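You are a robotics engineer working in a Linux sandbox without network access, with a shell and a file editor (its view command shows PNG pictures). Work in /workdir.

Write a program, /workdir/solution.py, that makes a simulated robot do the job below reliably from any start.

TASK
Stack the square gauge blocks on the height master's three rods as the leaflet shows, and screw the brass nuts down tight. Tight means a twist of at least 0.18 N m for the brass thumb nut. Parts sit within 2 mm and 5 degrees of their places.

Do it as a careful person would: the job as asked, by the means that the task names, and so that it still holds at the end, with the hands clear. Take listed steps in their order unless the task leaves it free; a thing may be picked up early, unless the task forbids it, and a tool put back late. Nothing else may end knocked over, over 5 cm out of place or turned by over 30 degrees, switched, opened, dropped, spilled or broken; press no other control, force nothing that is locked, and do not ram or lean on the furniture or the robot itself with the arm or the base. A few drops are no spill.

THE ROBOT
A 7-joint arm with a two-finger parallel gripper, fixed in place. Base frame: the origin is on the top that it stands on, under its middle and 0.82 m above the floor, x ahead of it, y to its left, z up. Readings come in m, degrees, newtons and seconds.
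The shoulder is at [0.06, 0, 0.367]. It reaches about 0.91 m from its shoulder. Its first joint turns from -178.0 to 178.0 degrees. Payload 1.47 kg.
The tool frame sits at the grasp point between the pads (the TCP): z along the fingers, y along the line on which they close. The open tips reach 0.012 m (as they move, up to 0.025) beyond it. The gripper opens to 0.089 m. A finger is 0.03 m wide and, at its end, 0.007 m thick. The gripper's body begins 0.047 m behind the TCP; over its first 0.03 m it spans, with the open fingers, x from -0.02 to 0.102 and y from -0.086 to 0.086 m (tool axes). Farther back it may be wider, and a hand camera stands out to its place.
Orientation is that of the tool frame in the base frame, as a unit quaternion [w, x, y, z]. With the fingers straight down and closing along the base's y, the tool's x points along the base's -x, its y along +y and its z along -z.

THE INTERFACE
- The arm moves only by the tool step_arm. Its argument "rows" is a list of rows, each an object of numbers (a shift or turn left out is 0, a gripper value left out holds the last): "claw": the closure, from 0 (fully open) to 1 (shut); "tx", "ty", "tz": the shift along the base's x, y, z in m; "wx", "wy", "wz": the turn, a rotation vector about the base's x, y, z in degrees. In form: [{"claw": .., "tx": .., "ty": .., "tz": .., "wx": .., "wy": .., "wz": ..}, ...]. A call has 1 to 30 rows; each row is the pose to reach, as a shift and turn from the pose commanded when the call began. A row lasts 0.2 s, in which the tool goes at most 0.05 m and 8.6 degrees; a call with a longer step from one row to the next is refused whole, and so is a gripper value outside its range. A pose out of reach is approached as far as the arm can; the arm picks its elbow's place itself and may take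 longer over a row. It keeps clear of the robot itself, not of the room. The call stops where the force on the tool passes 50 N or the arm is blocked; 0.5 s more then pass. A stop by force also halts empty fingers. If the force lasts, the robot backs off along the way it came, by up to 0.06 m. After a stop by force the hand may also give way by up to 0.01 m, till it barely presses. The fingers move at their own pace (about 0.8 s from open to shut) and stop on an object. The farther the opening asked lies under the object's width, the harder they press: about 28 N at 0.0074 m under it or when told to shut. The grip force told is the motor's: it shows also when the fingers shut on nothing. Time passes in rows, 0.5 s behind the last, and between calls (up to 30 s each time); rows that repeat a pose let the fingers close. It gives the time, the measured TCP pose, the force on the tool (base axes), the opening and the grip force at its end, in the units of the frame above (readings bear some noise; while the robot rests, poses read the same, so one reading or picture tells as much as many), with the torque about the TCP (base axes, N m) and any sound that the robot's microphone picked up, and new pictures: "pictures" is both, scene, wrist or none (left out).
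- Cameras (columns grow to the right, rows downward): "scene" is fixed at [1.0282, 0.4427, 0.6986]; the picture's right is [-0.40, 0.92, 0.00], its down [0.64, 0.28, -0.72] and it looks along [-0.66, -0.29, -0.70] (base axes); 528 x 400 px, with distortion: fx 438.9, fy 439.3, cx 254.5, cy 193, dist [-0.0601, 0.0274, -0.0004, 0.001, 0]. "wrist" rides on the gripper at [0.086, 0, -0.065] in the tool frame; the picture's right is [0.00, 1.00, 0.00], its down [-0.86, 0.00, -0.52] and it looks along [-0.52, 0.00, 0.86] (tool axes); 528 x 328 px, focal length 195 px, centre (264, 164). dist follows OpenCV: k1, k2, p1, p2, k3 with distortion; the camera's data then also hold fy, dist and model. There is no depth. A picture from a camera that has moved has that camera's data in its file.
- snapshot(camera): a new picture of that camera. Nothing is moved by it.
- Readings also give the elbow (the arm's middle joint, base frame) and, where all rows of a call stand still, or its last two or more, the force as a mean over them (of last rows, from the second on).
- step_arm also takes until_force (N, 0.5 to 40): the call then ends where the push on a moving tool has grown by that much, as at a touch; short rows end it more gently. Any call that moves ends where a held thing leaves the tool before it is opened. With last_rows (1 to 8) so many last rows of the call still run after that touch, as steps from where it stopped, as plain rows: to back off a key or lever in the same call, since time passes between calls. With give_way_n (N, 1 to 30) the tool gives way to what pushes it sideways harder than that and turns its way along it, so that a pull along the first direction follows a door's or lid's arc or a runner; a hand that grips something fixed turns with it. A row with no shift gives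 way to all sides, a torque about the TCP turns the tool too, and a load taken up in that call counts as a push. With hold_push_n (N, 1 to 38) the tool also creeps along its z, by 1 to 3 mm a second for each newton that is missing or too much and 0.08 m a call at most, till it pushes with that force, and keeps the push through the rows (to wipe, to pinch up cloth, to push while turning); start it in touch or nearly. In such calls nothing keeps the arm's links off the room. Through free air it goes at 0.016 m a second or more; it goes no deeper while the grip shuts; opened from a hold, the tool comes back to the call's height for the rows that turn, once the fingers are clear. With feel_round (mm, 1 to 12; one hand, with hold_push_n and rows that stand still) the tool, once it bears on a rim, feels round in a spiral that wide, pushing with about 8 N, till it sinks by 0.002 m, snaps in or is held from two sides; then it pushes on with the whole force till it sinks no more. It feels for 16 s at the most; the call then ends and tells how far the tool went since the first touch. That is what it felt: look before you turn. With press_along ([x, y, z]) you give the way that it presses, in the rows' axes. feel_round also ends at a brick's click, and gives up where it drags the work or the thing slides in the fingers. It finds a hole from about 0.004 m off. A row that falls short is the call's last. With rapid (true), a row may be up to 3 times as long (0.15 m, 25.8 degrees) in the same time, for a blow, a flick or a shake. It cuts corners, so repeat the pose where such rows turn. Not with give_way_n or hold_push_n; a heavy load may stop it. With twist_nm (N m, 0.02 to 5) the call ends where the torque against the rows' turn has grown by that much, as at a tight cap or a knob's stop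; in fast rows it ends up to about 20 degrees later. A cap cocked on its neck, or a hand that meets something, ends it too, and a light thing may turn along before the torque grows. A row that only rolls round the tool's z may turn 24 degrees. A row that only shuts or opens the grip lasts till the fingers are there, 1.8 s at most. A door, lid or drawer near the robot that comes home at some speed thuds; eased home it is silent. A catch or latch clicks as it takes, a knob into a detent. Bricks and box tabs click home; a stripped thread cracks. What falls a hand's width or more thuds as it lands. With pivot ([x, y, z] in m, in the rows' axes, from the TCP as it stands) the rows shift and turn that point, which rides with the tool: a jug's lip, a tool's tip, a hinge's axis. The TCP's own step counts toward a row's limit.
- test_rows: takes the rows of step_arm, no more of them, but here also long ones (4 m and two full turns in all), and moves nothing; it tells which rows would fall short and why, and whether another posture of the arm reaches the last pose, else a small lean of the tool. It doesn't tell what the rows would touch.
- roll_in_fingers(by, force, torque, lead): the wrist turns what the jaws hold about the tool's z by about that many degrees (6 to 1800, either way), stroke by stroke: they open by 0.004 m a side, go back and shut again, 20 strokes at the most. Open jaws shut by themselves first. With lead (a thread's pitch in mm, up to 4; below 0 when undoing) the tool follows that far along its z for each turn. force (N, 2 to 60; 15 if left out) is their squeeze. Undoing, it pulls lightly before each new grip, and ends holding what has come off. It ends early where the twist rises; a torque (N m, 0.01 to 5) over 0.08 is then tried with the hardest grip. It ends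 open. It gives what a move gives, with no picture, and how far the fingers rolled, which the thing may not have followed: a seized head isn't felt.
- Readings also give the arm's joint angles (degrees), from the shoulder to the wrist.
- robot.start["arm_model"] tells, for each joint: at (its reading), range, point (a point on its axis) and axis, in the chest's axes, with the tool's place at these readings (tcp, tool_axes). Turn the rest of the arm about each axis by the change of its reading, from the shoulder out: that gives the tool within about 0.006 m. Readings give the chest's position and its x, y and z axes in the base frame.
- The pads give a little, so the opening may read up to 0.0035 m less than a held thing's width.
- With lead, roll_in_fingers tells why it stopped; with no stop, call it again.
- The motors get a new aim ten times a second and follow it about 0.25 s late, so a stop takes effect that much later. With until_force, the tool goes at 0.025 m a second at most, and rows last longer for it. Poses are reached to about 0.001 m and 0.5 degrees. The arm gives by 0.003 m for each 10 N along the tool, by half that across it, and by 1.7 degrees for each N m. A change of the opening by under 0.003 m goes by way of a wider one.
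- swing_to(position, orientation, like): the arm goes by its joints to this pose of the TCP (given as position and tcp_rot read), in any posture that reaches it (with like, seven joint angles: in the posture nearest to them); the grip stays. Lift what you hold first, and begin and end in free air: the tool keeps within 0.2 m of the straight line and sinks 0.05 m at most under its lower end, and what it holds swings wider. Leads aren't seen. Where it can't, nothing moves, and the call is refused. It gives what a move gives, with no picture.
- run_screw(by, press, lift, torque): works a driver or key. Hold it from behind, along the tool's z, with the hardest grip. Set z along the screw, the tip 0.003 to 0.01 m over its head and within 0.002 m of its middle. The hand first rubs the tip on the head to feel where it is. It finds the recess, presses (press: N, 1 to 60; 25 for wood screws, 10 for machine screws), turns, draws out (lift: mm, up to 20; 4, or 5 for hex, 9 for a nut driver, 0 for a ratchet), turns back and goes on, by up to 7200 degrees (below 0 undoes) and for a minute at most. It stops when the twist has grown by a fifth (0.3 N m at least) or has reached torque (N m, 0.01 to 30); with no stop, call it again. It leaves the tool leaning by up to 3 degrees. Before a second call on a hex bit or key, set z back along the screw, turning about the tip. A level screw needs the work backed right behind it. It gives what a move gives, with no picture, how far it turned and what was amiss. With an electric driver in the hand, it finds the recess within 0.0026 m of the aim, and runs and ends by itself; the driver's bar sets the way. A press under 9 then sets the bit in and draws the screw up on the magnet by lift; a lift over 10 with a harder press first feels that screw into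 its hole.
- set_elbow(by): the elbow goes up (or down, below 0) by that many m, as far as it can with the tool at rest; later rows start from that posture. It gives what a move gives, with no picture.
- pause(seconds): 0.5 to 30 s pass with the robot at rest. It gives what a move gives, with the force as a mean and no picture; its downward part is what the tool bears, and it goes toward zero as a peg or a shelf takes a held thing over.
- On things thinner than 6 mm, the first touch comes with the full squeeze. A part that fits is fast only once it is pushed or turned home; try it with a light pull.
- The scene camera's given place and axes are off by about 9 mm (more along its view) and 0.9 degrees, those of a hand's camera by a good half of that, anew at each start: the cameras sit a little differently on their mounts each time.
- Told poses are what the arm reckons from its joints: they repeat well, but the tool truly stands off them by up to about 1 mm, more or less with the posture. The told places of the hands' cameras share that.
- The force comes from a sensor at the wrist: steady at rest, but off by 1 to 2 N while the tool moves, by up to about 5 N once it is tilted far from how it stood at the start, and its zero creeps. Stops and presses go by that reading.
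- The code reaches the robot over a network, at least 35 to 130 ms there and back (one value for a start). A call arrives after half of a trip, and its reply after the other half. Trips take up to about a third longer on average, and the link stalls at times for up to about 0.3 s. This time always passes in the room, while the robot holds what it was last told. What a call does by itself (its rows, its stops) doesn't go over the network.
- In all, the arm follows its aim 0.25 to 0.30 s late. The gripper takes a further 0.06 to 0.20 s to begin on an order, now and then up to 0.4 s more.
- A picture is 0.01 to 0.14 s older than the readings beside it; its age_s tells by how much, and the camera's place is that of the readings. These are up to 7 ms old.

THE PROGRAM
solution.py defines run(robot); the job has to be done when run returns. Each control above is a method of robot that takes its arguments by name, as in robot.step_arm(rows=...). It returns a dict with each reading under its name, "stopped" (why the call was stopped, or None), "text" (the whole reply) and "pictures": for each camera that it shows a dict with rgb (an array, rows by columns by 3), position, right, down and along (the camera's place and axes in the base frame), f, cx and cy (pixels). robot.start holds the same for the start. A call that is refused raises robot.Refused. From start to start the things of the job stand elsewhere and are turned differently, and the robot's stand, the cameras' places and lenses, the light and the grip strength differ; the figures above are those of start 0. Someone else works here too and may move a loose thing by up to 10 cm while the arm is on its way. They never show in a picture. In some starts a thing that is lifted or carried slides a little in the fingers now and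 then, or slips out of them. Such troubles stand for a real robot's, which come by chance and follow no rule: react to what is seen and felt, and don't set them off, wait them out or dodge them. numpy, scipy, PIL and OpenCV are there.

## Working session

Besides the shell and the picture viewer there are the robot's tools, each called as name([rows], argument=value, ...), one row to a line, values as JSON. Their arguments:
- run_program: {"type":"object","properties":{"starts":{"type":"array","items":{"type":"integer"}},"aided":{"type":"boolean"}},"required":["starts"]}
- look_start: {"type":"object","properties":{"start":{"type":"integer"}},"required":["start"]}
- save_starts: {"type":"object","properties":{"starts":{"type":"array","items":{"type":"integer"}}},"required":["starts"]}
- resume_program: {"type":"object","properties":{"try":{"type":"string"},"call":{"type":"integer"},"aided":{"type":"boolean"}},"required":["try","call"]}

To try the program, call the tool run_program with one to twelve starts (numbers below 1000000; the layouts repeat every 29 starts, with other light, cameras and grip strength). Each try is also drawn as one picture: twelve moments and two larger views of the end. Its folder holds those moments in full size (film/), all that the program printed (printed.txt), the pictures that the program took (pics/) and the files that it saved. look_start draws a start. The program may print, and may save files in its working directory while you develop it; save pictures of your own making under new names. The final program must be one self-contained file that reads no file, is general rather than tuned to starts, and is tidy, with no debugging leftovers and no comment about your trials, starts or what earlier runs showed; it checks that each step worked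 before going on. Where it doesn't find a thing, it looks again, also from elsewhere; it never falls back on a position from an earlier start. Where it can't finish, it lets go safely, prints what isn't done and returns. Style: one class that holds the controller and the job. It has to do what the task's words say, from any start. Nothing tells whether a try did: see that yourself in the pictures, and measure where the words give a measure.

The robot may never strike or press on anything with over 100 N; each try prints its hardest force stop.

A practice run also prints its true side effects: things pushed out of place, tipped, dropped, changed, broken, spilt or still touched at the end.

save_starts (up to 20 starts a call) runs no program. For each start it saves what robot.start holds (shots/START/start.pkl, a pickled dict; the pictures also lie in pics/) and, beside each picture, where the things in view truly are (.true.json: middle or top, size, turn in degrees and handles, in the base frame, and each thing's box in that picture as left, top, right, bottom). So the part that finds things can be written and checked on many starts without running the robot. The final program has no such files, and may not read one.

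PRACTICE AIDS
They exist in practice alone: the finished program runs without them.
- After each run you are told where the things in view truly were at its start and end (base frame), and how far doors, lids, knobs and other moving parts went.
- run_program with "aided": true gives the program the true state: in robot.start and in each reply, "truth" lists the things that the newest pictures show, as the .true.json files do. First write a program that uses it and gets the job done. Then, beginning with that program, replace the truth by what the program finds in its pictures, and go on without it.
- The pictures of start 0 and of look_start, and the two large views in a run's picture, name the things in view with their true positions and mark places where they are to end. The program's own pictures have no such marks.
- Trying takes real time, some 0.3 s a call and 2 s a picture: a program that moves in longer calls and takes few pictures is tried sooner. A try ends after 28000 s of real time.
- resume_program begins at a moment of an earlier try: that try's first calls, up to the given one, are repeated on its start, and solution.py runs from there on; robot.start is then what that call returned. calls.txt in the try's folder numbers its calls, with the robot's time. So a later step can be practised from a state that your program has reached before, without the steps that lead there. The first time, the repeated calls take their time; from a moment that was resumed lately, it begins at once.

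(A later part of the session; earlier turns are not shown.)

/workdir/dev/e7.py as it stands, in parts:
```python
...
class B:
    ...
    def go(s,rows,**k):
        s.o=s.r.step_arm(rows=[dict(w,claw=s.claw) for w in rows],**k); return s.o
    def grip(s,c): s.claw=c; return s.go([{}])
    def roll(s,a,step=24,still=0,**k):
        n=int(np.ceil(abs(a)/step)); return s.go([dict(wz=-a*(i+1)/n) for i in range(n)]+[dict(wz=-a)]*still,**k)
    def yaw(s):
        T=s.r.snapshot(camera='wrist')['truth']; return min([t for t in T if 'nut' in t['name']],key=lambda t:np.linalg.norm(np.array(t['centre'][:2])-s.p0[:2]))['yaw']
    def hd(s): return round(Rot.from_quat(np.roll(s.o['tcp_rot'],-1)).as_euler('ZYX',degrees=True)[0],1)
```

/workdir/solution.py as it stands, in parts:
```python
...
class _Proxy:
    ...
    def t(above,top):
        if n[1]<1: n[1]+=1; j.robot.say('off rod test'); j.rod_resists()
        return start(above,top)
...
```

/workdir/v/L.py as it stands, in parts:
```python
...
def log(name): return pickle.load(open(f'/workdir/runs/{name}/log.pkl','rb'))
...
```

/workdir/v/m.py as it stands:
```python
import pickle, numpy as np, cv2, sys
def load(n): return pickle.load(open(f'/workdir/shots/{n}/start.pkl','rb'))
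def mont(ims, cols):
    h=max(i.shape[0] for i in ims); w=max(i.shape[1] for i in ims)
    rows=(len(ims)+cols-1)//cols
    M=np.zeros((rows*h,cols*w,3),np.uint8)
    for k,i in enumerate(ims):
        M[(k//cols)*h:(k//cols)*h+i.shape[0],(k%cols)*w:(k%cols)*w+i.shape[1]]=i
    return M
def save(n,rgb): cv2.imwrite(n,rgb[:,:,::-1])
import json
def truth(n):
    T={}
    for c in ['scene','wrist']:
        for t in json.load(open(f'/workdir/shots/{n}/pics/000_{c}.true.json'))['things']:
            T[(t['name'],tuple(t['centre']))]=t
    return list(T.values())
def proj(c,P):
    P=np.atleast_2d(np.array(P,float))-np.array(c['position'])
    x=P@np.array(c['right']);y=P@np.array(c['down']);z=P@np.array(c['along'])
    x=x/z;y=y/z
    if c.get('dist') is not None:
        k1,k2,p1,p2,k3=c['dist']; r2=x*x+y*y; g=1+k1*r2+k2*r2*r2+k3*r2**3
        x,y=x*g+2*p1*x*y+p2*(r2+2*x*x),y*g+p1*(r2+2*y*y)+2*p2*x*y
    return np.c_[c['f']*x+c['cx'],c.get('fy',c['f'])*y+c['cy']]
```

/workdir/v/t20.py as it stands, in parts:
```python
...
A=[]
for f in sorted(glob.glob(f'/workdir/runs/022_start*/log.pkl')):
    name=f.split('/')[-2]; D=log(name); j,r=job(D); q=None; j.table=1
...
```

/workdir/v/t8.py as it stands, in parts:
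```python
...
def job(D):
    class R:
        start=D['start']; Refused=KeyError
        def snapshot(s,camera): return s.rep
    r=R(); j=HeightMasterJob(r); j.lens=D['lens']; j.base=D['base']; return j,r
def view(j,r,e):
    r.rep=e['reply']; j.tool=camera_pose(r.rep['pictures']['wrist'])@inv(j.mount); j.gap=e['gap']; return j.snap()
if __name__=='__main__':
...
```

```bash
cd /workdir; ls dev; grep -n "roll_in_fingers\|hold_push" dev/*.py | cut -c1-200; for d in runs/0{04,05,06,07,08,09,10,11,12,13,14,16,17,18,19,20,21}_*; do echo "== $d $(grep -c . $d/calls.txt) $(grep -c roll_in $d/calls.txt)"; done; cat dev/e7.py
```

```text
common.py
core0.py
e1.py
e2.py
e3.py
e4.py
e5.py
e6.py
e7.py
ed.py
parts
see0.py
see1.py
sol.py
sol_v1.py
sol_v2.py
sol_v3.py
t1.py
trace.py
x1.py
x2.py
dev/e4.py:19:    o=b.up(robot.roll_in_fingers(by=360,force=15,torque=0.25,lead=1.0)); print(o['text']); print('real',time.time()-t0); tr()
dev/e4.py:20:    o=b.up(robot.roll_in_fingers(by=720,force=15,torque=0.25,lead=1.0)); print(o['text']); print('real',time.time()-t0); tr()
dev/e5.py:24:            o=b.up(robot.roll_in_fingers(by=120,force=15,torque=0.25,lead=1.0)); print(o['text']); print('real',time.time()-t0); tr()
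dev/e6.py:22:        reset(); o=b.up(robot.roll_in_fingers(by=120,force=30,torque=tq,lead=1.0)); print('RIF',tq,o['fingers rolled'],o['strokes'],o['stopped'],o.get('heard')); tr(); b.claw=cl(0.038)
dev/sol_v1.py:312:        self.step([{}] * 3, hold_push_n=8, feel_round=5, press_along=[0, 0, -1])
== runs/004_start3 41 0
== runs/005_start3 57 0
== runs/006_start28 44 0
== runs/006_start3 58 0
== runs/006_start4 44 0
== runs/006_start5 40 0
== runs/007_start3 117 0
== runs/008_start3 125 2
== runs/009_start3 152 3
== runs/010_start3 177 2
== runs/011_start3 185 3
== runs/012_start3 234 4
== runs/013_start0 48 0
== runs/013_start1 51 0
== runs/013_start11 51 0
== runs/013_start13 39 0
== runs/013_start14 43 0
== runs/013_start2 54 0
== runs/013_start20 48 0
== runs/013_start27 60 0
== runs/013_start3 51 0
== runs/013_start4 60 0
== runs/013_start5 48 0
== runs/013_start7 47 0
== runs/014_start0 670 0
== runs/014_start3 323 0
== runs/016_start1 302 0
== runs/017_start1 342 0
== runs/018_start1 327 0
== runs/019_start1 356 2
== runs/020_start9 451 0
== runs/021_start9 409 0
import numpy as np
from scipy.spatial.transform import Rotation as Rot
class B:
    def __init__(s,r): s.r=r; s.o=r.start; s.claw=.595; s.p0=np.array(s.o['position'])
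    def go(s,rows,**k):
        s.o=s.r.step_arm(rows=[dict(w,claw=s.claw) for w in rows],**k); return s.o
    def grip(s,c): s.claw=c; return s.go([{}])
    def roll(s,a,step=24,still=0,**k):
        n=int(np.ceil(abs(a)/step)); return s.go([dict(wz=-a*(i+1)/n) for i in range(n)]+[dict(wz=-a)]*still,**k)
    def yaw(s):
        T=s.r.snapshot(camera='wrist')['truth']; return min([t for t in T if 'nut' in t['name']],key=lambda t:np.linalg.norm(np.array(t['centre'][:2])-s.p0[:2]))['yaw']
    def hd(s): return round(Rot.from_quat(np.roll(s.o['tcp_rot'],-1)).as_euler('ZYX',degrees=True)[0],1)
```

```bash
cd /workdir; for d in 010_start3 011_start3 012_start3 016_start1 017_start1 018_start1 019_start1 020_start9 021_start9; do echo "=== $d"; cut -c1-260 runs/$d/printed.txt | tail -12; done | head -130
```

```text
=== 010_start3
open t 211.8 p [0.3975 0.2074 0.1025] F [0.2, 0.6, -0.1] M [-0.09, 0.03, 0.01] gap 0.036 0.0 q [69.9, 18.3, -35.4, 142.0, 25.9, 26.8, 130.1] None
roll -270 t 214.8 p [0.3999 0.2119 0.104 ] F [-3.0, -2.3, 0.2] M [-0.15, 0.08, -0.03] gap 0.0367 1.7 q [18.2, 14.4, 12.4, 144.0, -6.8, 21.5, -115.5] None
     real 142.11314487457275
   truth [('master base', [0.439, 0.261, 0.07], 52.0, 0), ('e steel block', [0.398, 0.207, 0.033], -128.0, 0), ('ceramic block', [0.397, 0.207, 0.051], -33.0, 0), ('carbide block', [0.398, 0.207, 0.063], -128.0, 0), ('ass thumb nut', [0.397, 0.207, 0.078], 54.
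grip t 216.1 p [0.3973 0.2075 0.1031] F [-6.5, -11.3, 2.6] M [-0.26, 0.1, 0.01] gap 0.0257 28.0 q [18.5, 14.2, 11.9, 144.3, -7.6, 22.0, -114.9] None
roll 270 t 219.2 p [0.3977 0.2076 0.1017] F [-6.2, -8.2, 0.4] M [-0.32, 0.14, 0.03] gap 0.0259 28.1 q [69.6, 18.4, -35.1, 142.0, 26.4, 26.6, 129.8] None
     real 152.62767910957336
open t 220.9 p [0.3978 0.2075 0.1017] F [0.4, 0.4, 0.2] M [-0.06, 0.06, 0.0] gap 0.036 0.0 q [69.6, 18.4, -35.1, 142.0, 26.4, 26.6, 129.8] None
roll -270 t 223.9 p [0.3996 0.2121 0.1032] F [-2.7, -3.3, 0.6] M [-0.14, 0.07, -0.01] gap 0.0367 1.8 q [18.2, 14.5, 12.4, 144.0, -7.5, 21.3, -115.0] None
     real 158.21609497070312
   truth [('master base', [0.439, 0.261, 0.07], 52.0, 0), ('e steel block', [0.398, 0.207, 0.033], -128.0, 0), ('ceramic block', [0.397, 0.207, 0.051], -33.0, 0), ('carbide block', [0.398, 0.207, 0.063], -128.0, 0), ('ass thumb nut', [0.397, 0.207, 0.078], -81
real 159.12420201301575
=== 011_start3
finger_gap: 0.0389
finger_force: 0.1
joint angles: [57.2, 16.5, -22.9, 144.0, 17.7, 21.5, 44.6]
elbow: [0.1472, 0.0981, 0.6341]
chest position: [-0.0001, 0.0001, 0.3671]
chest axes: [[1.0, 0.0, 0.0], [0.0, 1.0, 0.0], [0.0, 0.0, 1.0]]
fingers rolled: 59.0
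strokes: 2
stopped: the twist at the wrist rose to the torque asked for
real 180.79007625579834
   truth [([0.439, 0.261, 0.07], 52.0, 0), ([0.398, 0.207, 0.033], -128.0, 0), ([0.397, 0.207, 0.05], -33.0, 0), ([0.397, 0.207, 0.063], -128.0, 0), ([0.397, 0.207, 0.075], -169.0, 0)]
real 181.89709043502808
=== 012_start3
   truth [(0.07, 52.0), (0.033, -128.0), (0.05, -33.0), (0.063, -128.0), (0.075, -177.0)]
roll -20 step 2 {'twist_nm': 0.1}: went -0.6 Mz 0.24 F [0.4, 0.0, 0.3] 0.0259 28.0 stopped in row 2: the torque grew by the amount as None
   truth [(0.07, 52.0), (0.033, -128.0), (0.05, -33.0), (0.063, -128.0), (0.075, -177.0)]
roll -20 step 2 {'twist_nm': 0.15}: went -5.0 Mz 0.13 F [0.6, 0.2, 0.1] 0.0257 28.0 stopped in row 4: the torque grew by the amount as None
   truth [(0.07, 52.0), (0.033, -128.0), (0.05, -33.0), (0.063, -128.0), (0.075, -177.0)]
roll -20 step 2 {'twist_nm': 0.2}: went -2.3 Mz 0.09 F [-0.4, 0.1, 1.1] 0.0257 28.1 stopped in row 3: the torque grew by the amount as None
   truth [(0.07, 52.0), (0.033, -128.0), (0.05, -33.0), (0.063, -128.0), (0.075, -177.0)]
roll -20 step 2 {'twist_nm': 0.25}: went -19.4 Mz -0.18 F [0.3, 1.1, 0.2] 0.0259 27.8  None
   truth [(0.07, 52.0), (0.033, -128.0), (0.05, -33.0), (0.063, -128.0), (0.075, -176.0)]
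roll -20 step 2 {'twist_nm': 0.3}: went -19.7 Mz -0.16 F [0.2, 0.7, -0.4] 0.0259 28.4  None
   truth [(0.07, 52.0), (0.033, -128.0), (0.05, -33.0), (0.063, -128.0), (0.075, -175.0)]
real 181.12355399131775
=== 016_start1
12 2.7 23.0 0.13 0.0258 28.0
13 -1.3 20.0 0.09 0.0255 28.0
14 -5.3 18.0 0.14 0.0255 27.5
15 -9.1 16.0 0.2 0.0258 27.4
16 -13.0 14.0 0.18 0.0258 27.9
17 -17.4 14.0 0.13 0.0258 28.3
18 -21.2 13.0 0.2 0.0258 28.6
19 -25.1 13.0 0.15 0.0255 27.2
20 -29.2 12.0 0.22 0.0258 27.8
21 -33.4 12.0 0.15 0.0258 27.4
22 -37.4 12.0 0.14 0.0258 27.9
23 -41.5 12.0 0.17 0.0255 27.8
=== 017_start1
20 64.6 14.0 0.16 [-7.9, -1.4, 19.8] 0.0187 None None
20 54.4 14.0 0.21 [-9.0, -2.5, 19.8] 0.0187 None None
[0.5067, -0.3266, 0.1069] [-13.1, -0.4, 30.5] [0.39, 0.56, 0.23] 0.0197
30 44.5 14.0 0.34 [-15.1, -0.9, 30.1] 0.0197 None None
30 34.4 14.0 0.38 [-16.4, -1.3, 30.4] 0.019 None None
30 24.2 14.0 0.37 [-17.7, -1.0, 30.8] 0.0187 None None
30 14.1 13.0 0.3 [-19.3, 0.7, 32.8] 0.0187 None None
[0.5034, -0.3283, 0.1069] [-21.5, 1.3, 39.2] [0.62, 0.41, 0.39] 0.019
38 4.8 13.0 0.32 [-24.5, 9.6, 40.1] 0.0211 None None
38 0.9 13.0 -0.01 [-1.9, 1.0, 3.8] 0.0224 stopped in row 4: the held thing left the tool; the commanded pose is now the measured one None
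38 -8.9 13.0 0.01 [-2.5, 3.7, 13.5] 0.0337 None None
38 -19.2 13.0 0.12 [-12.6, 5.9, 38.7] 0.0299 None None
=== 018_start1
0.04 16.2 92.0 76.0 -0.01 stopped in row 12: None
0.06 30.0 76.0 47.0 -0.04 stopped in row 22: None
0.08 2.3 47.0 44.0 -0.05 stopped in row 3:  None
0.1 9.9 44.0 34.0 -0.06 stopped in row 8:  None
0.12 6.2 35.0 29.0 -0.06 stopped in row 5:  None
0.14 4.3 29.0 25.0 -0.12 stopped in row 4:  None
0.16 2.3 25.0 23.0 -0.07 stopped in row 3:  None
0.18 3.5 23.0 19.0 -0.1 stopped in row 3:  None
0.2 3.1 19.0 18.0 -0.15 stopped in row 3:  None
0.22 16.1 18.0 16.0 -0.06 stopped in row 12: None
0.24 33.9 16.0 14.0 -0.1 stopped in row 24: None
0.26 44.3 14.0 11.0 0.2  None
=== 019_start1
  File "solution.py", line 9, in roll
    n=int(np.ceil(abs(a)/step)); return s.go([dict(wz=-a*(i+1)/n) for i in range(n)]+[dict(wz=-a)]*still,**k)
                                        ~~~~^^^^^^^^^^^^^^^^^^^^^^^^^^^^^^^^^^^^^^^^^^^^^^^^^^^^^^^^^^^^^^^^^
  File "solution.py", line 6, in go
    s.o=s.r.step_arm(rows=[dict(w,claw=s.claw) for w in rows],**k); return s.o
        ~~~~~~~~~~~~^^^^^^^^^^^^^^^^^^^^^^^^^^^^^^^^^^^^^^^^^^^^^^
           ~~~~~~~~~~~~^^
Refused: row 1 steps farther than a row can; nothing moved
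=== 020_start9
0.08 0.5 28.0 27.0 -0.03 stopped in row 2:  None
0.1 3.2 27.0 24.0 -0.02 stopped in row 3:  None
0.12 24.7 24.0 11.0 -0.04 stopped in row 18: None
0.14 10.4 11.0 11.0 -0.06 stopped in row 8:  None
0.16 12.0 11.0 10.0 -0.04 stopped in row 9:  None
0.18 44.8 10.0 8.0 0.12  None
std 56 [(6.0, 0.06, ''), (4.0, 0.13, ''), (2.0, 0.08, ''), (1.0, 0.1, '')]
short 43 [(0.0, 0.14, ''), (0.0, 0.13, ''), (0.0, -0.05, 'S'), (0.0, -0.09, 'S'), (-1.0, 0.15, ''), (-1.0, 0.17, ''), (-1.0, -0.03, 'S'), (-2.0, 0.17, '')]
slow 54 [(-3.0, 0.0, ''), (-4.0, 0.12, ''), (-5.0, 0.12, ''), (-6.0, 0.12, '')]
fast 48 [(-6.0, -0.09, 'S'), (-7.0, 0.11, ''), (-9.0, 0.08, ''), (-9.0, -0.07, 'S')]
vfast 20 [(-8.0, -0.09, 'S'), (-8.0, -0.08, 'S'), (-7.0, -0.07, 'S'), (-8.0, 0.11, '')]
med 49 [(-8.0, 0.15, ''), (-9.0, 0.14, ''), (-9.0, -0.08, 'S'), (-9.0, 0.1, '')]
=== 021_start9
2 39 (4, 97) [0.09, 0.12, 0.12, 0.13, 0.11] [0.0, 0.1, 0.1]
0.5 33 (1, 97) [0.06, 0.11, 0.12, 0.11, 0.13] [-0.3, -0.4, 0.4]
2 38 (-3, 97) [0.11, 0.1, 0.13, 0.09, 0.07] [0.5, 1.1, 3.9]
1 33 (-5, 97) [0.1, 0.08, 0.14, 0.1, 0.11] [0.1, -0.3, 0.1]
4 45 (-8, 97) [0.09, 0.14, 0.11, 0.11, 0.11] [-0.4, 0.3, 0.0]
0.25 33 (-9, 96) [0.13, 0.13, 0.1, 0.12, 0.09] [-0.3, -0.4, 0.8]
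2 39 (-10, 96) [0.12, 0.09, 0.08, 0.14, 0.13] [-0.7, -1.2, 1.7]
8 56 (-12, 96) [0.1, 0.06, 0.12, 0.11, 0.16] [-0.3, -0.1, -0.3]
1 33 (-13, 96) [0.1, 0.11, 0.14, 0.11, 0.17] [-3.0, 1.4, 1.0]
2 39 (-14, 96) [0.11, 0.09, 0.11, 0.13, 0.16] [-0.3, -0.4, 0.4]
```

```bash
cd /workdir; python v/L.py 024_start38 1068 1081 | cut -c1-170; tail -14 runs/024_start38/calls.txt | cut -c1-120
cat dev/e7.py > solution.py; cat >> solution.py <<'E'

def run(robot):
    b=B(robot); o=robot.start; R=Rot.from_quat(np.roll(o['tcp_rot'],-1)).as_matrix(); h0=b.hd()
    print('start',b.yaw(),o['finger_gap'],o['finger_force'],h0)
    def back():
        b.grip(.595); d=(h0-b.hd()+60)%360-60; b.roll(-d) if abs(d)>1 else 0
        Rn=Rot.from_quat(np.roll(b.o['tcp_rot'],-1)); w=(Rot.from_matrix(R)*Rn.inv()).as_rotvec(degrees=True); t=b.p0-b.o['position']
        b.go([dict(tx=t[0],ty=t[1],tz=t[2],wx=w[0],wy=w[1],wz=w[2])])
    def ax(i): return Rot.from_quat(np.roll(b.o['tcp_rot'],-1)).as_matrix()[:,i]
    def rep(n,M):
        print(n,'t',round(b.o['time']),'yaw',b.yaw(),'M',np.round(M,2),'F',b.o['wrist_force'],b.o['finger_force'],b.o['stopped'])
    def plain(n,prep=None,k=3):
        M=[]
        for i in range(k):
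            back(); b.grip(1)
            if prep: prep()
            for q in range(3): b.roll(20,2); M.append(b.o['moment'][2])
        rep(n,[np.mean(M),np.max(M)])
    plain('plain')
    for rate in (6,15):
        for i in range(4):
            back(); b.grip(.66)
            pat=[1,1,1,.66,.66]*6; n=min(30,int(110/rate)); 
            b.o=robot.step_arm(rows=[dict(wz=-rate*(q+1),claw=pat[q]) for q in range(n)]); b.claw=pat[n-1]
        rep(f'impact{rate}',[b.o['moment'][2]])
    def side(d):
        def f(): y=ax(1)*d; b.go([dict(tx=y[0],ty=y[1])])
        return f
    plain('side',side(.003))
    def tilt(a):
        def f(): x=ax(0)*a; b.go([dict(wx=x[0],wy=x[1])])
        return f
    plain('tilt3',tilt(3))
    def deep(d):
        def f(): b.grip(.595); b.go([dict(tz=d)]); b.grip(1)
        return f
    plain('deep',deep(-.003)); plain('high',deep(.005))
    for i in range(3):
        back(); b.grip(1); y=ax(1)*.001
        b.go([dict(wz=-2*(q+1),tx=y[0]*(-1)**q,ty=y[1]*(-1)**q) for q in range(30)])
    rep('shake',[b.o['moment'][2]])
    for i in range(2):
        back(); b.o=robot.roll_in_fingers(by=120,force=60,torque=0.25,lead=1.0); b.claw=.55
        print(b.o['fingers rolled'],b.o['stopped'])
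    rep('rif',[0])
    plain('plain')
E
```

```text
1068 p11 tighten/grip_nut/glide [1] ty=0.7,tz=0.5,wy=-0.3  | t2900 [196.0, 393.1, 157.2] F[0.7, -0.5, -0.3] Mz-0.02 g36.1 
1069 p11 tighten/grip_nut/set_gap [1]   | t2901 [196.6, 392.3, 157.2] F[1.7, -2.4, -0.2] Mz-0.04 g26.0 
1070 p11 tighten/ease [1] tx=0.5,ty=-0.9  | t2902 [196.6, 392.3, 157.2] F[0.9, -0.8, -0.2] Mz-0.05 g26.0 
1071 p11 tighten [30] wz=-60.0 twist_nm=0.19999999999999998 | t2913 [196.9, 393.2, 157.7] F[2.0, 3.3, -0.6] Mz0.11 g26.0 
1072 p11 tighten/ease [1] tx=0.7,ty=1.9  | t2914 [197.0, 393.4, 157.6] F[-0.7, -2.3, 1.3] Mz-0.01 g26.0 
1073 p11 tighten [30] wz=-60.0 twist_nm=0.19999999999999998 | t2921 [198.0, 394.2, 157.4] F[3.7, 0.5, -0.2] Mz0.14 g26.0 
1074 p11 tighten/ease [1] tx=1.5,ty=0.5  | t2922 [198.0, 394.2, 157.4] F[-1.2, -0.8, 0.4] Mz0.02 g26.0 
1075 p11 tighten [30] wz=-60.0 twist_nm=0.19999999999999998 | t2932 [199.8, 393.5, 157.1] F[4.2, -1.3, -0.6] Mz0.08 g26.0 
1076 p11 tighten/ease [1] tx=1.8,ty=-0.4  | t2932 [199.9, 393.5, 157.1] F[0.6, -3.2, -0.3] Mz0.01 g26.0 
1077 p11 tighten [30] wz=-60.0 twist_nm=0.19999999999999998 | t2940 [198.8, 391.8, 156.4] F[-1.7, -6.4, 0.6] Mz0.09 g26.0 
1078 p11 tighten/leave_nut/set_gap [1]   | t2941 [198.8, 391.9, 156.5] F[0.9, -0.5, -0.3] Mz-0.02 g36.1 
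1079 p11 tighten/leave_nut [2] tz=50.0  | t2942 [200.6, 394.0, 207.3] F[0.5, -0.6, -0.7] Mz-0.02 g36.1 
      # tighten -> None
1080 p11 set_gap [1]   | t2943 [200.7, 394.1, 207.3] F[0.4, -0.5, -0.4] Mz-0.02 g45.9 
1081 p11  [2] tz=43.0 until_force=10 | t2945 [200.1, 393.9, 250.9] F[0.4, -0.3, -0.6] Mz-0.02 g45.9 
1068 2900.2 s step_arm
1069 2901.3 s step_arm
1070 2902.1 s step_arm
1071 2913.0 s step_arm
1072 2913.8 s step_arm
1073 2921.1 s step_arm
1074 2921.9 s step_arm
1075 2931.6 s step_arm
1076 2932.4 s step_arm
1077 2939.8 s step_arm
1078 2941.2 s step_arm
1079 2942.2 s step_arm
1080 2943.1 s step_arm
1081 2945.4 s step_arm
```

resume_program(try="024_start38", call=1069, aided=true)

```text
start 38: the program ran to its end; ended at 3265 s after 223 calls; force stops 0; side effects: hm nut1 is still touched; picture: runs/025_start38/film.png
truly, at the start (base frame, m): master base middle [0.205, 0.325, 0.07], turned 97.0 degrees; square steel block middle [0.3, 0.399, 0.01], turned 143.0 degrees; square ceramic block middle [0.259, 0.48, 0.008], turned 122.0 degrees; square carbide block middle [0.102, 0.342, 0.005], turned 166.0 degrees; square steel block middle [0.181, 0.495, 0.015], turned -105.0 degrees; square ceramic block middle [0.217, 0.155, 0.013], turned 71.0 degrees; square carbide block middle [0.105, 0.62, 0.008], turned -99.0 degrees; square steel block middle [0.162, 0.583, 0.025], turned 41.0 degrees; square ceramic block middle [0.12, 0.28, 0.018], turned 95.0 degrees; square carbide block middle [0.31, 0.5, 0.01], turned -138.0 degrees; brass thumb nut middle [0.166, 0.185, 0.007], turned -98.0 degrees; brass thumb nut middle [0.231, 0.538, 0.007], turned 171.0 degrees; brass thumb nut middle [0.124, 0.47, 0.007], turned 13.0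 degrees; leaflet middle [-0.031, 0.451, 0.133], turned 89.0 degrees
truly, at the end (base frame, m): master base middle [0.205, 0.325, 0.07], turned 96.0 degrees; square steel block middle [0.212, 0.257, 0.033], turned -174.0 degrees; square ceramic block middle [0.212, 0.257, 0.05], turned 96.0 degrees; square carbide block middle [0.212, 0.258, 0.063], turned 95.0 degrees; square steel block middle [0.205, 0.325, 0.038], turned -174.0 degrees; square ceramic block middle [0.205, 0.325, 0.065], turned 95.0 degrees; square carbide block middle [0.205, 0.325, 0.085], turned 5.0 degrees; square steel block middle [0.198, 0.393, 0.048], turned 96.0 degrees; square ceramic block middle [0.198, 0.393, 0.09], turned -175.0 degrees; square carbide block middle [0.198, 0.393, 0.118], turned -175.0 degrees; brass thumb nut middle [0.205, 0.325, 0.1], turned -128.0 degrees; brass thumb nut middle [0.198, 0.393, 0.135], turned 106.0 degrees; brass thumb nut middle [0.212, 0.257, 0.075], turned -44.0 degrees; leaflet middle [-0.031, 0.451, 0.133], turned 89.0 degrees
start 108.0 0.026 20.6 -159.5
plain t 2937 yaw 108.0 M [0.08 0.12] F [2.5, 3.2, -0.4] 19.4 None
impact6 t 2972 yaw 108.0 M [0.09] F [2.8, 0.3, -0.9] 20.1 None
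impact15 t 2998 yaw 108.0 M [0.09] F [3.9, 2.3, -0.4] 20.1 None
side t 3037 yaw 108.0 M [0.07 0.11] F [0.2, -0.7, -0.5] 20.1 None
tilt3 t 3076 yaw 107.0 M [0.09 0.12] F [2.3, 3.5, -0.1] 20.0 None
deep t 3124 yaw 107.0 M [0.08 0.12] F [0.3, 1.6, -0.5] 19.7 None
high t 3169 yaw 107.0 M [0.08 0.11] F [1.0, 3.2, -0.8] 20.1 None
shake t 3202 yaw 107.0 M [0.04] F [2.3, 5.6, -0.7] 20.5 None
120.0 None
120.0 None
rif t 3228 yaw 107.0 M [0] F [0.1, -0.4, -0.6] 0.2 None
plain t 3264 yaw 106.0 M [0.09 0.11] F [2.4, 2.4, -0.9] 19.5 None
```

```bash
cd /workdir; cat dev/e7.py > solution.py; cat >> solution.py <<'E'

def run(robot):
    b=B(robot); o=robot.start; R=Rot.from_quat(np.roll(o['tcp_rot'],-1)).as_matrix(); h0=b.hd()
    b.grip(.595); b.go([dict(tz=.02)]); b.grip(1-.014/.0888)
    T=robot.snapshot(camera='wrist')['truth']; nut=min([t for t in T if 'nut' in t['name']],key=lambda t:np.linalg.norm(np.array(t['centre'][:2])-b.p0[:2]))
    print(nut['centre'],b.p0,nut['yaw'])
    def ax(i): return Rot.from_quat(np.roll(b.o['tcp_rot'],-1)).as_matrix()[:,i]
    F0=np.array(b.o['wrist_force']); M0=np.array(b.o['moment'])
    b.go([dict(tz=-.002*(i+1)) for i in range(8)],until_force=3); print(b.o['position'])
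    for P in (14,22,30,36):
        for it in range(4):
            F=b.o['wrist_force']-F0; M=b.o['moment']-M0; M=M-np.cross([0,0,-.025],F)
            w=np.clip(M[:2]/max(F[2],5)/.01*.7,-.7,.7)*(it>0)
            b.go([dict(tz=-(P-F[2])*.00025,wx=w[0],wy=w[1],tx=F[0]/3000,ty=F[1]/3000)]*2)
        out=[]
        for q in range(6):
            b.roll(4,1); F=b.o['wrist_force']-F0; M=b.o['moment']-M0
            r=np.array(b.o['position'])-b.p0; tq=M[2]+r[0]*F[1]-r[1]*F[0]
            out.append(f"{tq:.2f}({M[2]:.2f})/{b.yaw():.0f}")
        print(P,' '.join(out),np.round(F,1),np.round(M,2),b.o['finger_gap'],np.round(r*1000,1),b.o['stopped'])
    b.go([dict(tz=.02)])
E
```

```text
(no output)
```

resume_program(try="024_start38", call=1069, aided=true)

```text
start 38: the program ran to its end; ended at 2960 s after 70 calls; force stops 0; side effects: hm nut1 is still touched; picture: runs/026_start38/film.png
truly, at the start (base frame, m): master base middle [0.205, 0.325, 0.07], turned 97.0 degrees; square steel block middle [0.3, 0.399, 0.01], turned 143.0 degrees; square ceramic block middle [0.259, 0.48, 0.008], turned 122.0 degrees; square carbide block middle [0.102, 0.342, 0.005], turned 166.0 degrees; square steel block middle [0.181, 0.495, 0.015], turned -105.0 degrees; square ceramic block middle [0.217, 0.155, 0.013], turned 71.0 degrees; square carbide block middle [0.105, 0.62, 0.008], turned -99.0 degrees; square steel block middle [0.162, 0.583, 0.025], turned 41.0 degrees; square ceramic block middle [0.12, 0.28, 0.018], turned 95.0 degrees; square carbide block middle [0.31, 0.5, 0.01], turned -138.0 degrees; brass thumb nut middle [0.166, 0.185, 0.007], turned -98.0 degrees; brass thumb nut middle [0.231, 0.538, 0.007], turned 171.0 degrees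; brass thumb nut middle [0.124, 0.47, 0.007], turned 13.0 degrees; leaflet middle [-0.031, 0.451, 0.133], turned 89.0 degrees
truly, at the end (base frame, m): master base middle [0.205, 0.325, 0.07], turned 96.0 degrees; square steel block middle [0.212, 0.257, 0.033], turned -174.0 degrees; square ceramic block middle [0.212, 0.257, 0.05], turned 96.0 degrees; square carbide block middle [0.212, 0.258, 0.063], turned 95.0 degrees; square steel block middle [0.205, 0.325, 0.038], turned -174.0 degrees; square ceramic block middle [0.205, 0.325, 0.065], turned 95.0 degrees; square carbide block middle [0.205, 0.325, 0.085], turned 5.0 degrees; square steel block middle [0.198, 0.393, 0.048], turned 96.0 degrees; square ceramic block middle [0.198, 0.393, 0.09], turned -175.0 degrees; square carbide block middle [0.198, 0.393, 0.118], turned -175.0 degrees; brass thumb nut middle [0.205, 0.325, 0.1], turned -128.0 degrees; brass thumb nut middle [0.198, 0.393, 0.135], turned 108.0 degrees; brass thumb nut middle [0.212, 0.257, 0.075], turned -45.0 degrees; leaflet middle [-0.031, 0.451, 0.133], turned 89.0 degrees
[0.198, 0.393, 0.135] [0.1964 0.3923 0.1571] 108.0
[0.1959, 0.3935, 0.1676]
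14 0.09(0.09)/108 0.09(0.09)/108 0.06(0.06)/108 0.05(0.05)/108 0.06(0.06)/108 0.06(0.06)/108 [-0.3  1.1 11.7] [ 0.04 -0.07  0.06] 0.014 [-0.7  2.9 10.1] None
22 0.08(0.08)/108 0.14(0.14)/108 0.12(0.12)/108 0.12(0.13)/108 0.12(0.12)/108 0.11(0.12)/108 [ 1.1  3.4 16.3] [ 0.06 -0.14  0.12] 0.0157 [-0.1  5.7  9. ] None
30 0.14(0.14)/108 0.13(0.13)/108 0.21(0.20)/108 0.18(0.18)/108 0.14(0.14)/108 0.18(0.19)/108 [ 1.  -2.1 28.4] [-0.07 -0.1   0.19] 0.0168 [1.  7.6 7.8] None
36 0.21(0.21)/108 0.19(0.19)/108 0.24(0.24)/108 0.26(0.26)/108 0.24(0.24)/108 0.20(0.21)/108 [ 0.5 -2.4 35.3] [-0.14 -0.02  0.21] 0.0185 [1.3 7.4 7.4] None
```

```bash
cd /workdir; python v/L.py 024_start38 1 1081 11 | grep tighten | head -14 | cut -c1-150; sed -i 's/for q in range(6):/for q in range(8):/; s/b.roll(4,1)/b.roll(3,1)/' solution.py
```

```text
863 p11 tighten/get_at/g/approach/travel/swing swing_to | t2179 [197.9, 392.8, 236.9] F[0.2, 0.1, -0.6] Mz-0.04 g36.1 
864 p11 tighten/get_at/g/approach/travel/glide [1] tz=-39.6  | t2180 [196.8, 392.3, 197.6] F[0.5, -0.2, -0.7] Mz-0.03 g36.1 
865 p11 tighten/get_at/glide [2] tx=0.9,ty=0.5,tz=-40.3 until_force=6 | t2182 [198.1, 392.8, 157.2] F[0.4, -0.1, -0.5] Mz-0.03 g36.1 
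866 p11 tighten/grip_nut [1] wz=0.3  | t2183 [198.1, 393.0, 157.3] F[0.3, 0.3, -0.3] Mz-0.03 g36.1 
867 p11 tighten/grip_nut/glide [1] tx=-0.4  | t2184 [198.1, 393.0, 157.3] F[0.3, 0.4, -0.4] Mz-0.03 g36.1 
868 p11 tighten/grip_nut/set_gap [1]   | t2184 [198.1, 392.8, 157.3] F[0.4, -0.6, 0.0] Mz-0.02 g26.0 
869 p11 tighten/ease [1] ty=-0.5  | t2185 [198.1, 392.8, 157.3] F[0.2, -1.0, 1.0] Mz-0.02 g26.0 
870 p11 tighten [30] wz=-60.0 twist_nm=0.45 | t2192 [197.7, 392.3, 157.0] F[-0.2, -0.3, 0.0] Mz0.09 g26.0 
871 p11 tighten/ease [1] ty=-0.3  | t2192 [197.7, 392.3, 157.0] F[-0.3, 0.3, -0.3] Mz0.04 g26.0 
872 p11 tighten [30] wz=-60.0 twist_nm=0.45 | t2199 [197.7, 392.4, 156.9] F[0.0, 0.2, -0.3] Mz0.04 g26.0 
873 p11 tighten [30] wz=-60.0 twist_nm=0.45 | t2206 [197.7, 392.4, 156.8] F[0.0, 0.9, -0.4] Mz0.05 g26.0 
874 p11 tighten [30] wz=-60.0 twist_nm=0.45 | t2213 [198.0, 392.1, 157.7] F[1.0, 1.4, -0.4] Mz0.05 g25.5 
875 p11 tighten/grip_nut/set_gap [1]   | t2215 [198.0, 392.1, 157.6] F[0.3, 0.5, -0.4] Mz-0.03 g36.1 
876 p11 tighten/grip_nut [11] wz=240.2  | t2218 [197.5, 392.3, 157.3] F[0.5, 0.1, -0.4] Mz-0.02 g36.1 
```

resume_program(try="024_start38", call=870, aided=true)

```text
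start 38: the program ran to its end; ended at 2252 s after 86 calls; force stops 0; side effects: none; picture: runs/027_start38/film.png
truly, at the start (base frame, m): master base middle [0.205, 0.325, 0.07], turned 97.0 degrees; square steel block middle [0.3, 0.399, 0.01], turned 143.0 degrees; square ceramic block middle [0.259, 0.48, 0.008], turned 122.0 degrees; square carbide block middle [0.102, 0.342, 0.005], turned 166.0 degrees; square steel block middle [0.181, 0.495, 0.015], turned -105.0 degrees; square ceramic block middle [0.217, 0.155, 0.013], turned 71.0 degrees; square carbide block middle [0.105, 0.62, 0.008], turned -99.0 degrees; square steel block middle [0.162, 0.583, 0.025], turned 41.0 degrees; square ceramic block middle [0.12, 0.28, 0.018], turned 95.0 degrees; square carbide block middle [0.31, 0.5, 0.01], turned -138.0 degrees; brass thumb nut middle [0.166, 0.185, 0.007], turned -98.0 degrees; brass thumb nut middle [0.231, 0.538, 0.007], turned 171.0 degrees; brass thumb nut middle [0.124, 0.47, 0.007], turned 13.0 degrees; leaflet middle [-0.031, 0.451, 0.133], turned 89.0 degrees
truly, at the end (base frame, m): master base middle [0.205, 0.325, 0.07], turned 96.0 degrees; square steel block middle [0.212, 0.257, 0.033], turned -174.0 degrees; square ceramic block middle [0.212, 0.257, 0.05], turned 96.0 degrees; square carbide block middle [0.212, 0.258, 0.063], turned 95.0 degrees; square steel block middle [0.205, 0.325, 0.038], turned -174.0 degrees; square ceramic block middle [0.205, 0.325, 0.065], turned 96.0 degrees; square carbide block middle [0.205, 0.325, 0.085], turned 6.0 degrees; square steel block middle [0.198, 0.393, 0.048], turned 96.0 degrees; square ceramic block middle [0.197, 0.393, 0.09], turned -174.0 degrees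; square carbide block middle [0.198, 0.393, 0.118], turned -174.0 degrees; brass thumb nut middle [0.205, 0.325, 0.1], turned -129.0 degrees; brass thumb nut middle [0.198, 0.393, 0.135], turned 133.0 degrees; brass thumb nut middle [0.212, 0.257, 0.075], turned -45.0 degrees; leaflet middle [-0.031, 0.451, 0.133], turned 89.0 degrees
[0.198, 0.393, 0.135] [0.1977 0.3924 0.157 ] 138.0
[0.198, 0.3926, 0.1674]
14 0.06(0.06)/138 0.08(0.08)/138 0.06(0.06)/138 0.06(0.06)/138 0.06(0.06)/138 0.04(0.04)/138 0.07(0.07)/138 0.04(0.04)/138 [ 1.2  1.1 10. ] [-0.08  0.04  0.04] 0.014 [ 0.6  1.5 10.4] None
22 0.15(0.15)/138 -0.01(-0.01)/138 -0.01(-0.01)/138 -0.00(0.00)/138 -0.01(-0.01)/138 -0.01(-0.01)/138 -0.01(-0.01)/138 -0.00(0.00)/138 [0.4 0.3 0.3] [-0.03  0.05  0.  ] 0.0137 [ 1.4  2.7 10.7] None
30 0.17(0.17)/136 0.18(0.19)/136 0.16(0.17)/135 0.17(0.18)/135 0.17(0.18)/135 -0.02(-0.02)/135 -0.01(-0.01)/135 -0.01(-0.01)/135 [0.2 0.2 0.5] [-0.02  0.01 -0.01] 0.0137 [ 4.4  3.5 10.3] None
36 0.19(0.21)/134 0.19(0.21)/134 0.16(0.18)/133 0.11(0.15)/133 0.14(0.18)/133 0.16(0.18)/133 0.09(0.13)/133 0.13(0.17)/133 [ 3.4 -2.9 29.7] [-0.36  0.02  0.17] 0.0151 [8.8 4.2 9.9] None
```

```bash
cd /workdir/v; python - <<'E'
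from t8 import *
from m import *
import glob
ims=[]
for f in sorted(glob.glob('/workdir/runs/022_start*/log.pkl')):
    name=f.split('/')[-2]; D=log(name); L=[e for e in D['log'] if e['call']!='say']; j,r=job(D)
    for k,e in enumerate(L):
        if e['call']!='snapshot' or e['held'] is not None: continue
        for t in e['reply'].get('truth',[]):
            if 'nut' in t['name'] and t['tilt']>20:
                c=e['reply']['pictures']['wrist']; px=proj(c,t['centre'])[0]; d=norm(np.array(t['centre'])-c['position'])
                if 30<px[0]<498 and 30<px[1]<298 and d<.3:
                    im=cv2.getRectSubPix(c['rgb'],(56,56),tuple(px)); im=cv2.resize(im,None,fx=3,fy=3,interpolation=cv2.INTER_CUBIC)
                    cv2.putText(im,f"{name[9:]}/{k+1} {t['tilt']}",(2,12),0,.4,(255,0,0),1); ims.append(im)
print(len(ims))
if ims: save('a.png',mont(ims[:32],8))
E
grep -n "nut" /workdir/runs/022_start*/printed.txt | cut -c1-150
```

```text
0
/workdir/runs/022_start12/printed.txt:22:no plan brass nut for rod 1
/workdir/runs/022_start16/printed.txt:25:no plan brass nut for rod 1
/workdir/runs/022_start19/printed.txt:26:no plan brass nut for rod 1
/workdir/runs/022_start3/printed.txt:27:no plan brass nut for rod 1
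/workdir/runs/022_start7/printed.txt:27:no plan brass nut for rod 1
/workdir/runs/022_start8/printed.txt:27:no plan brass nut for rod 1
```

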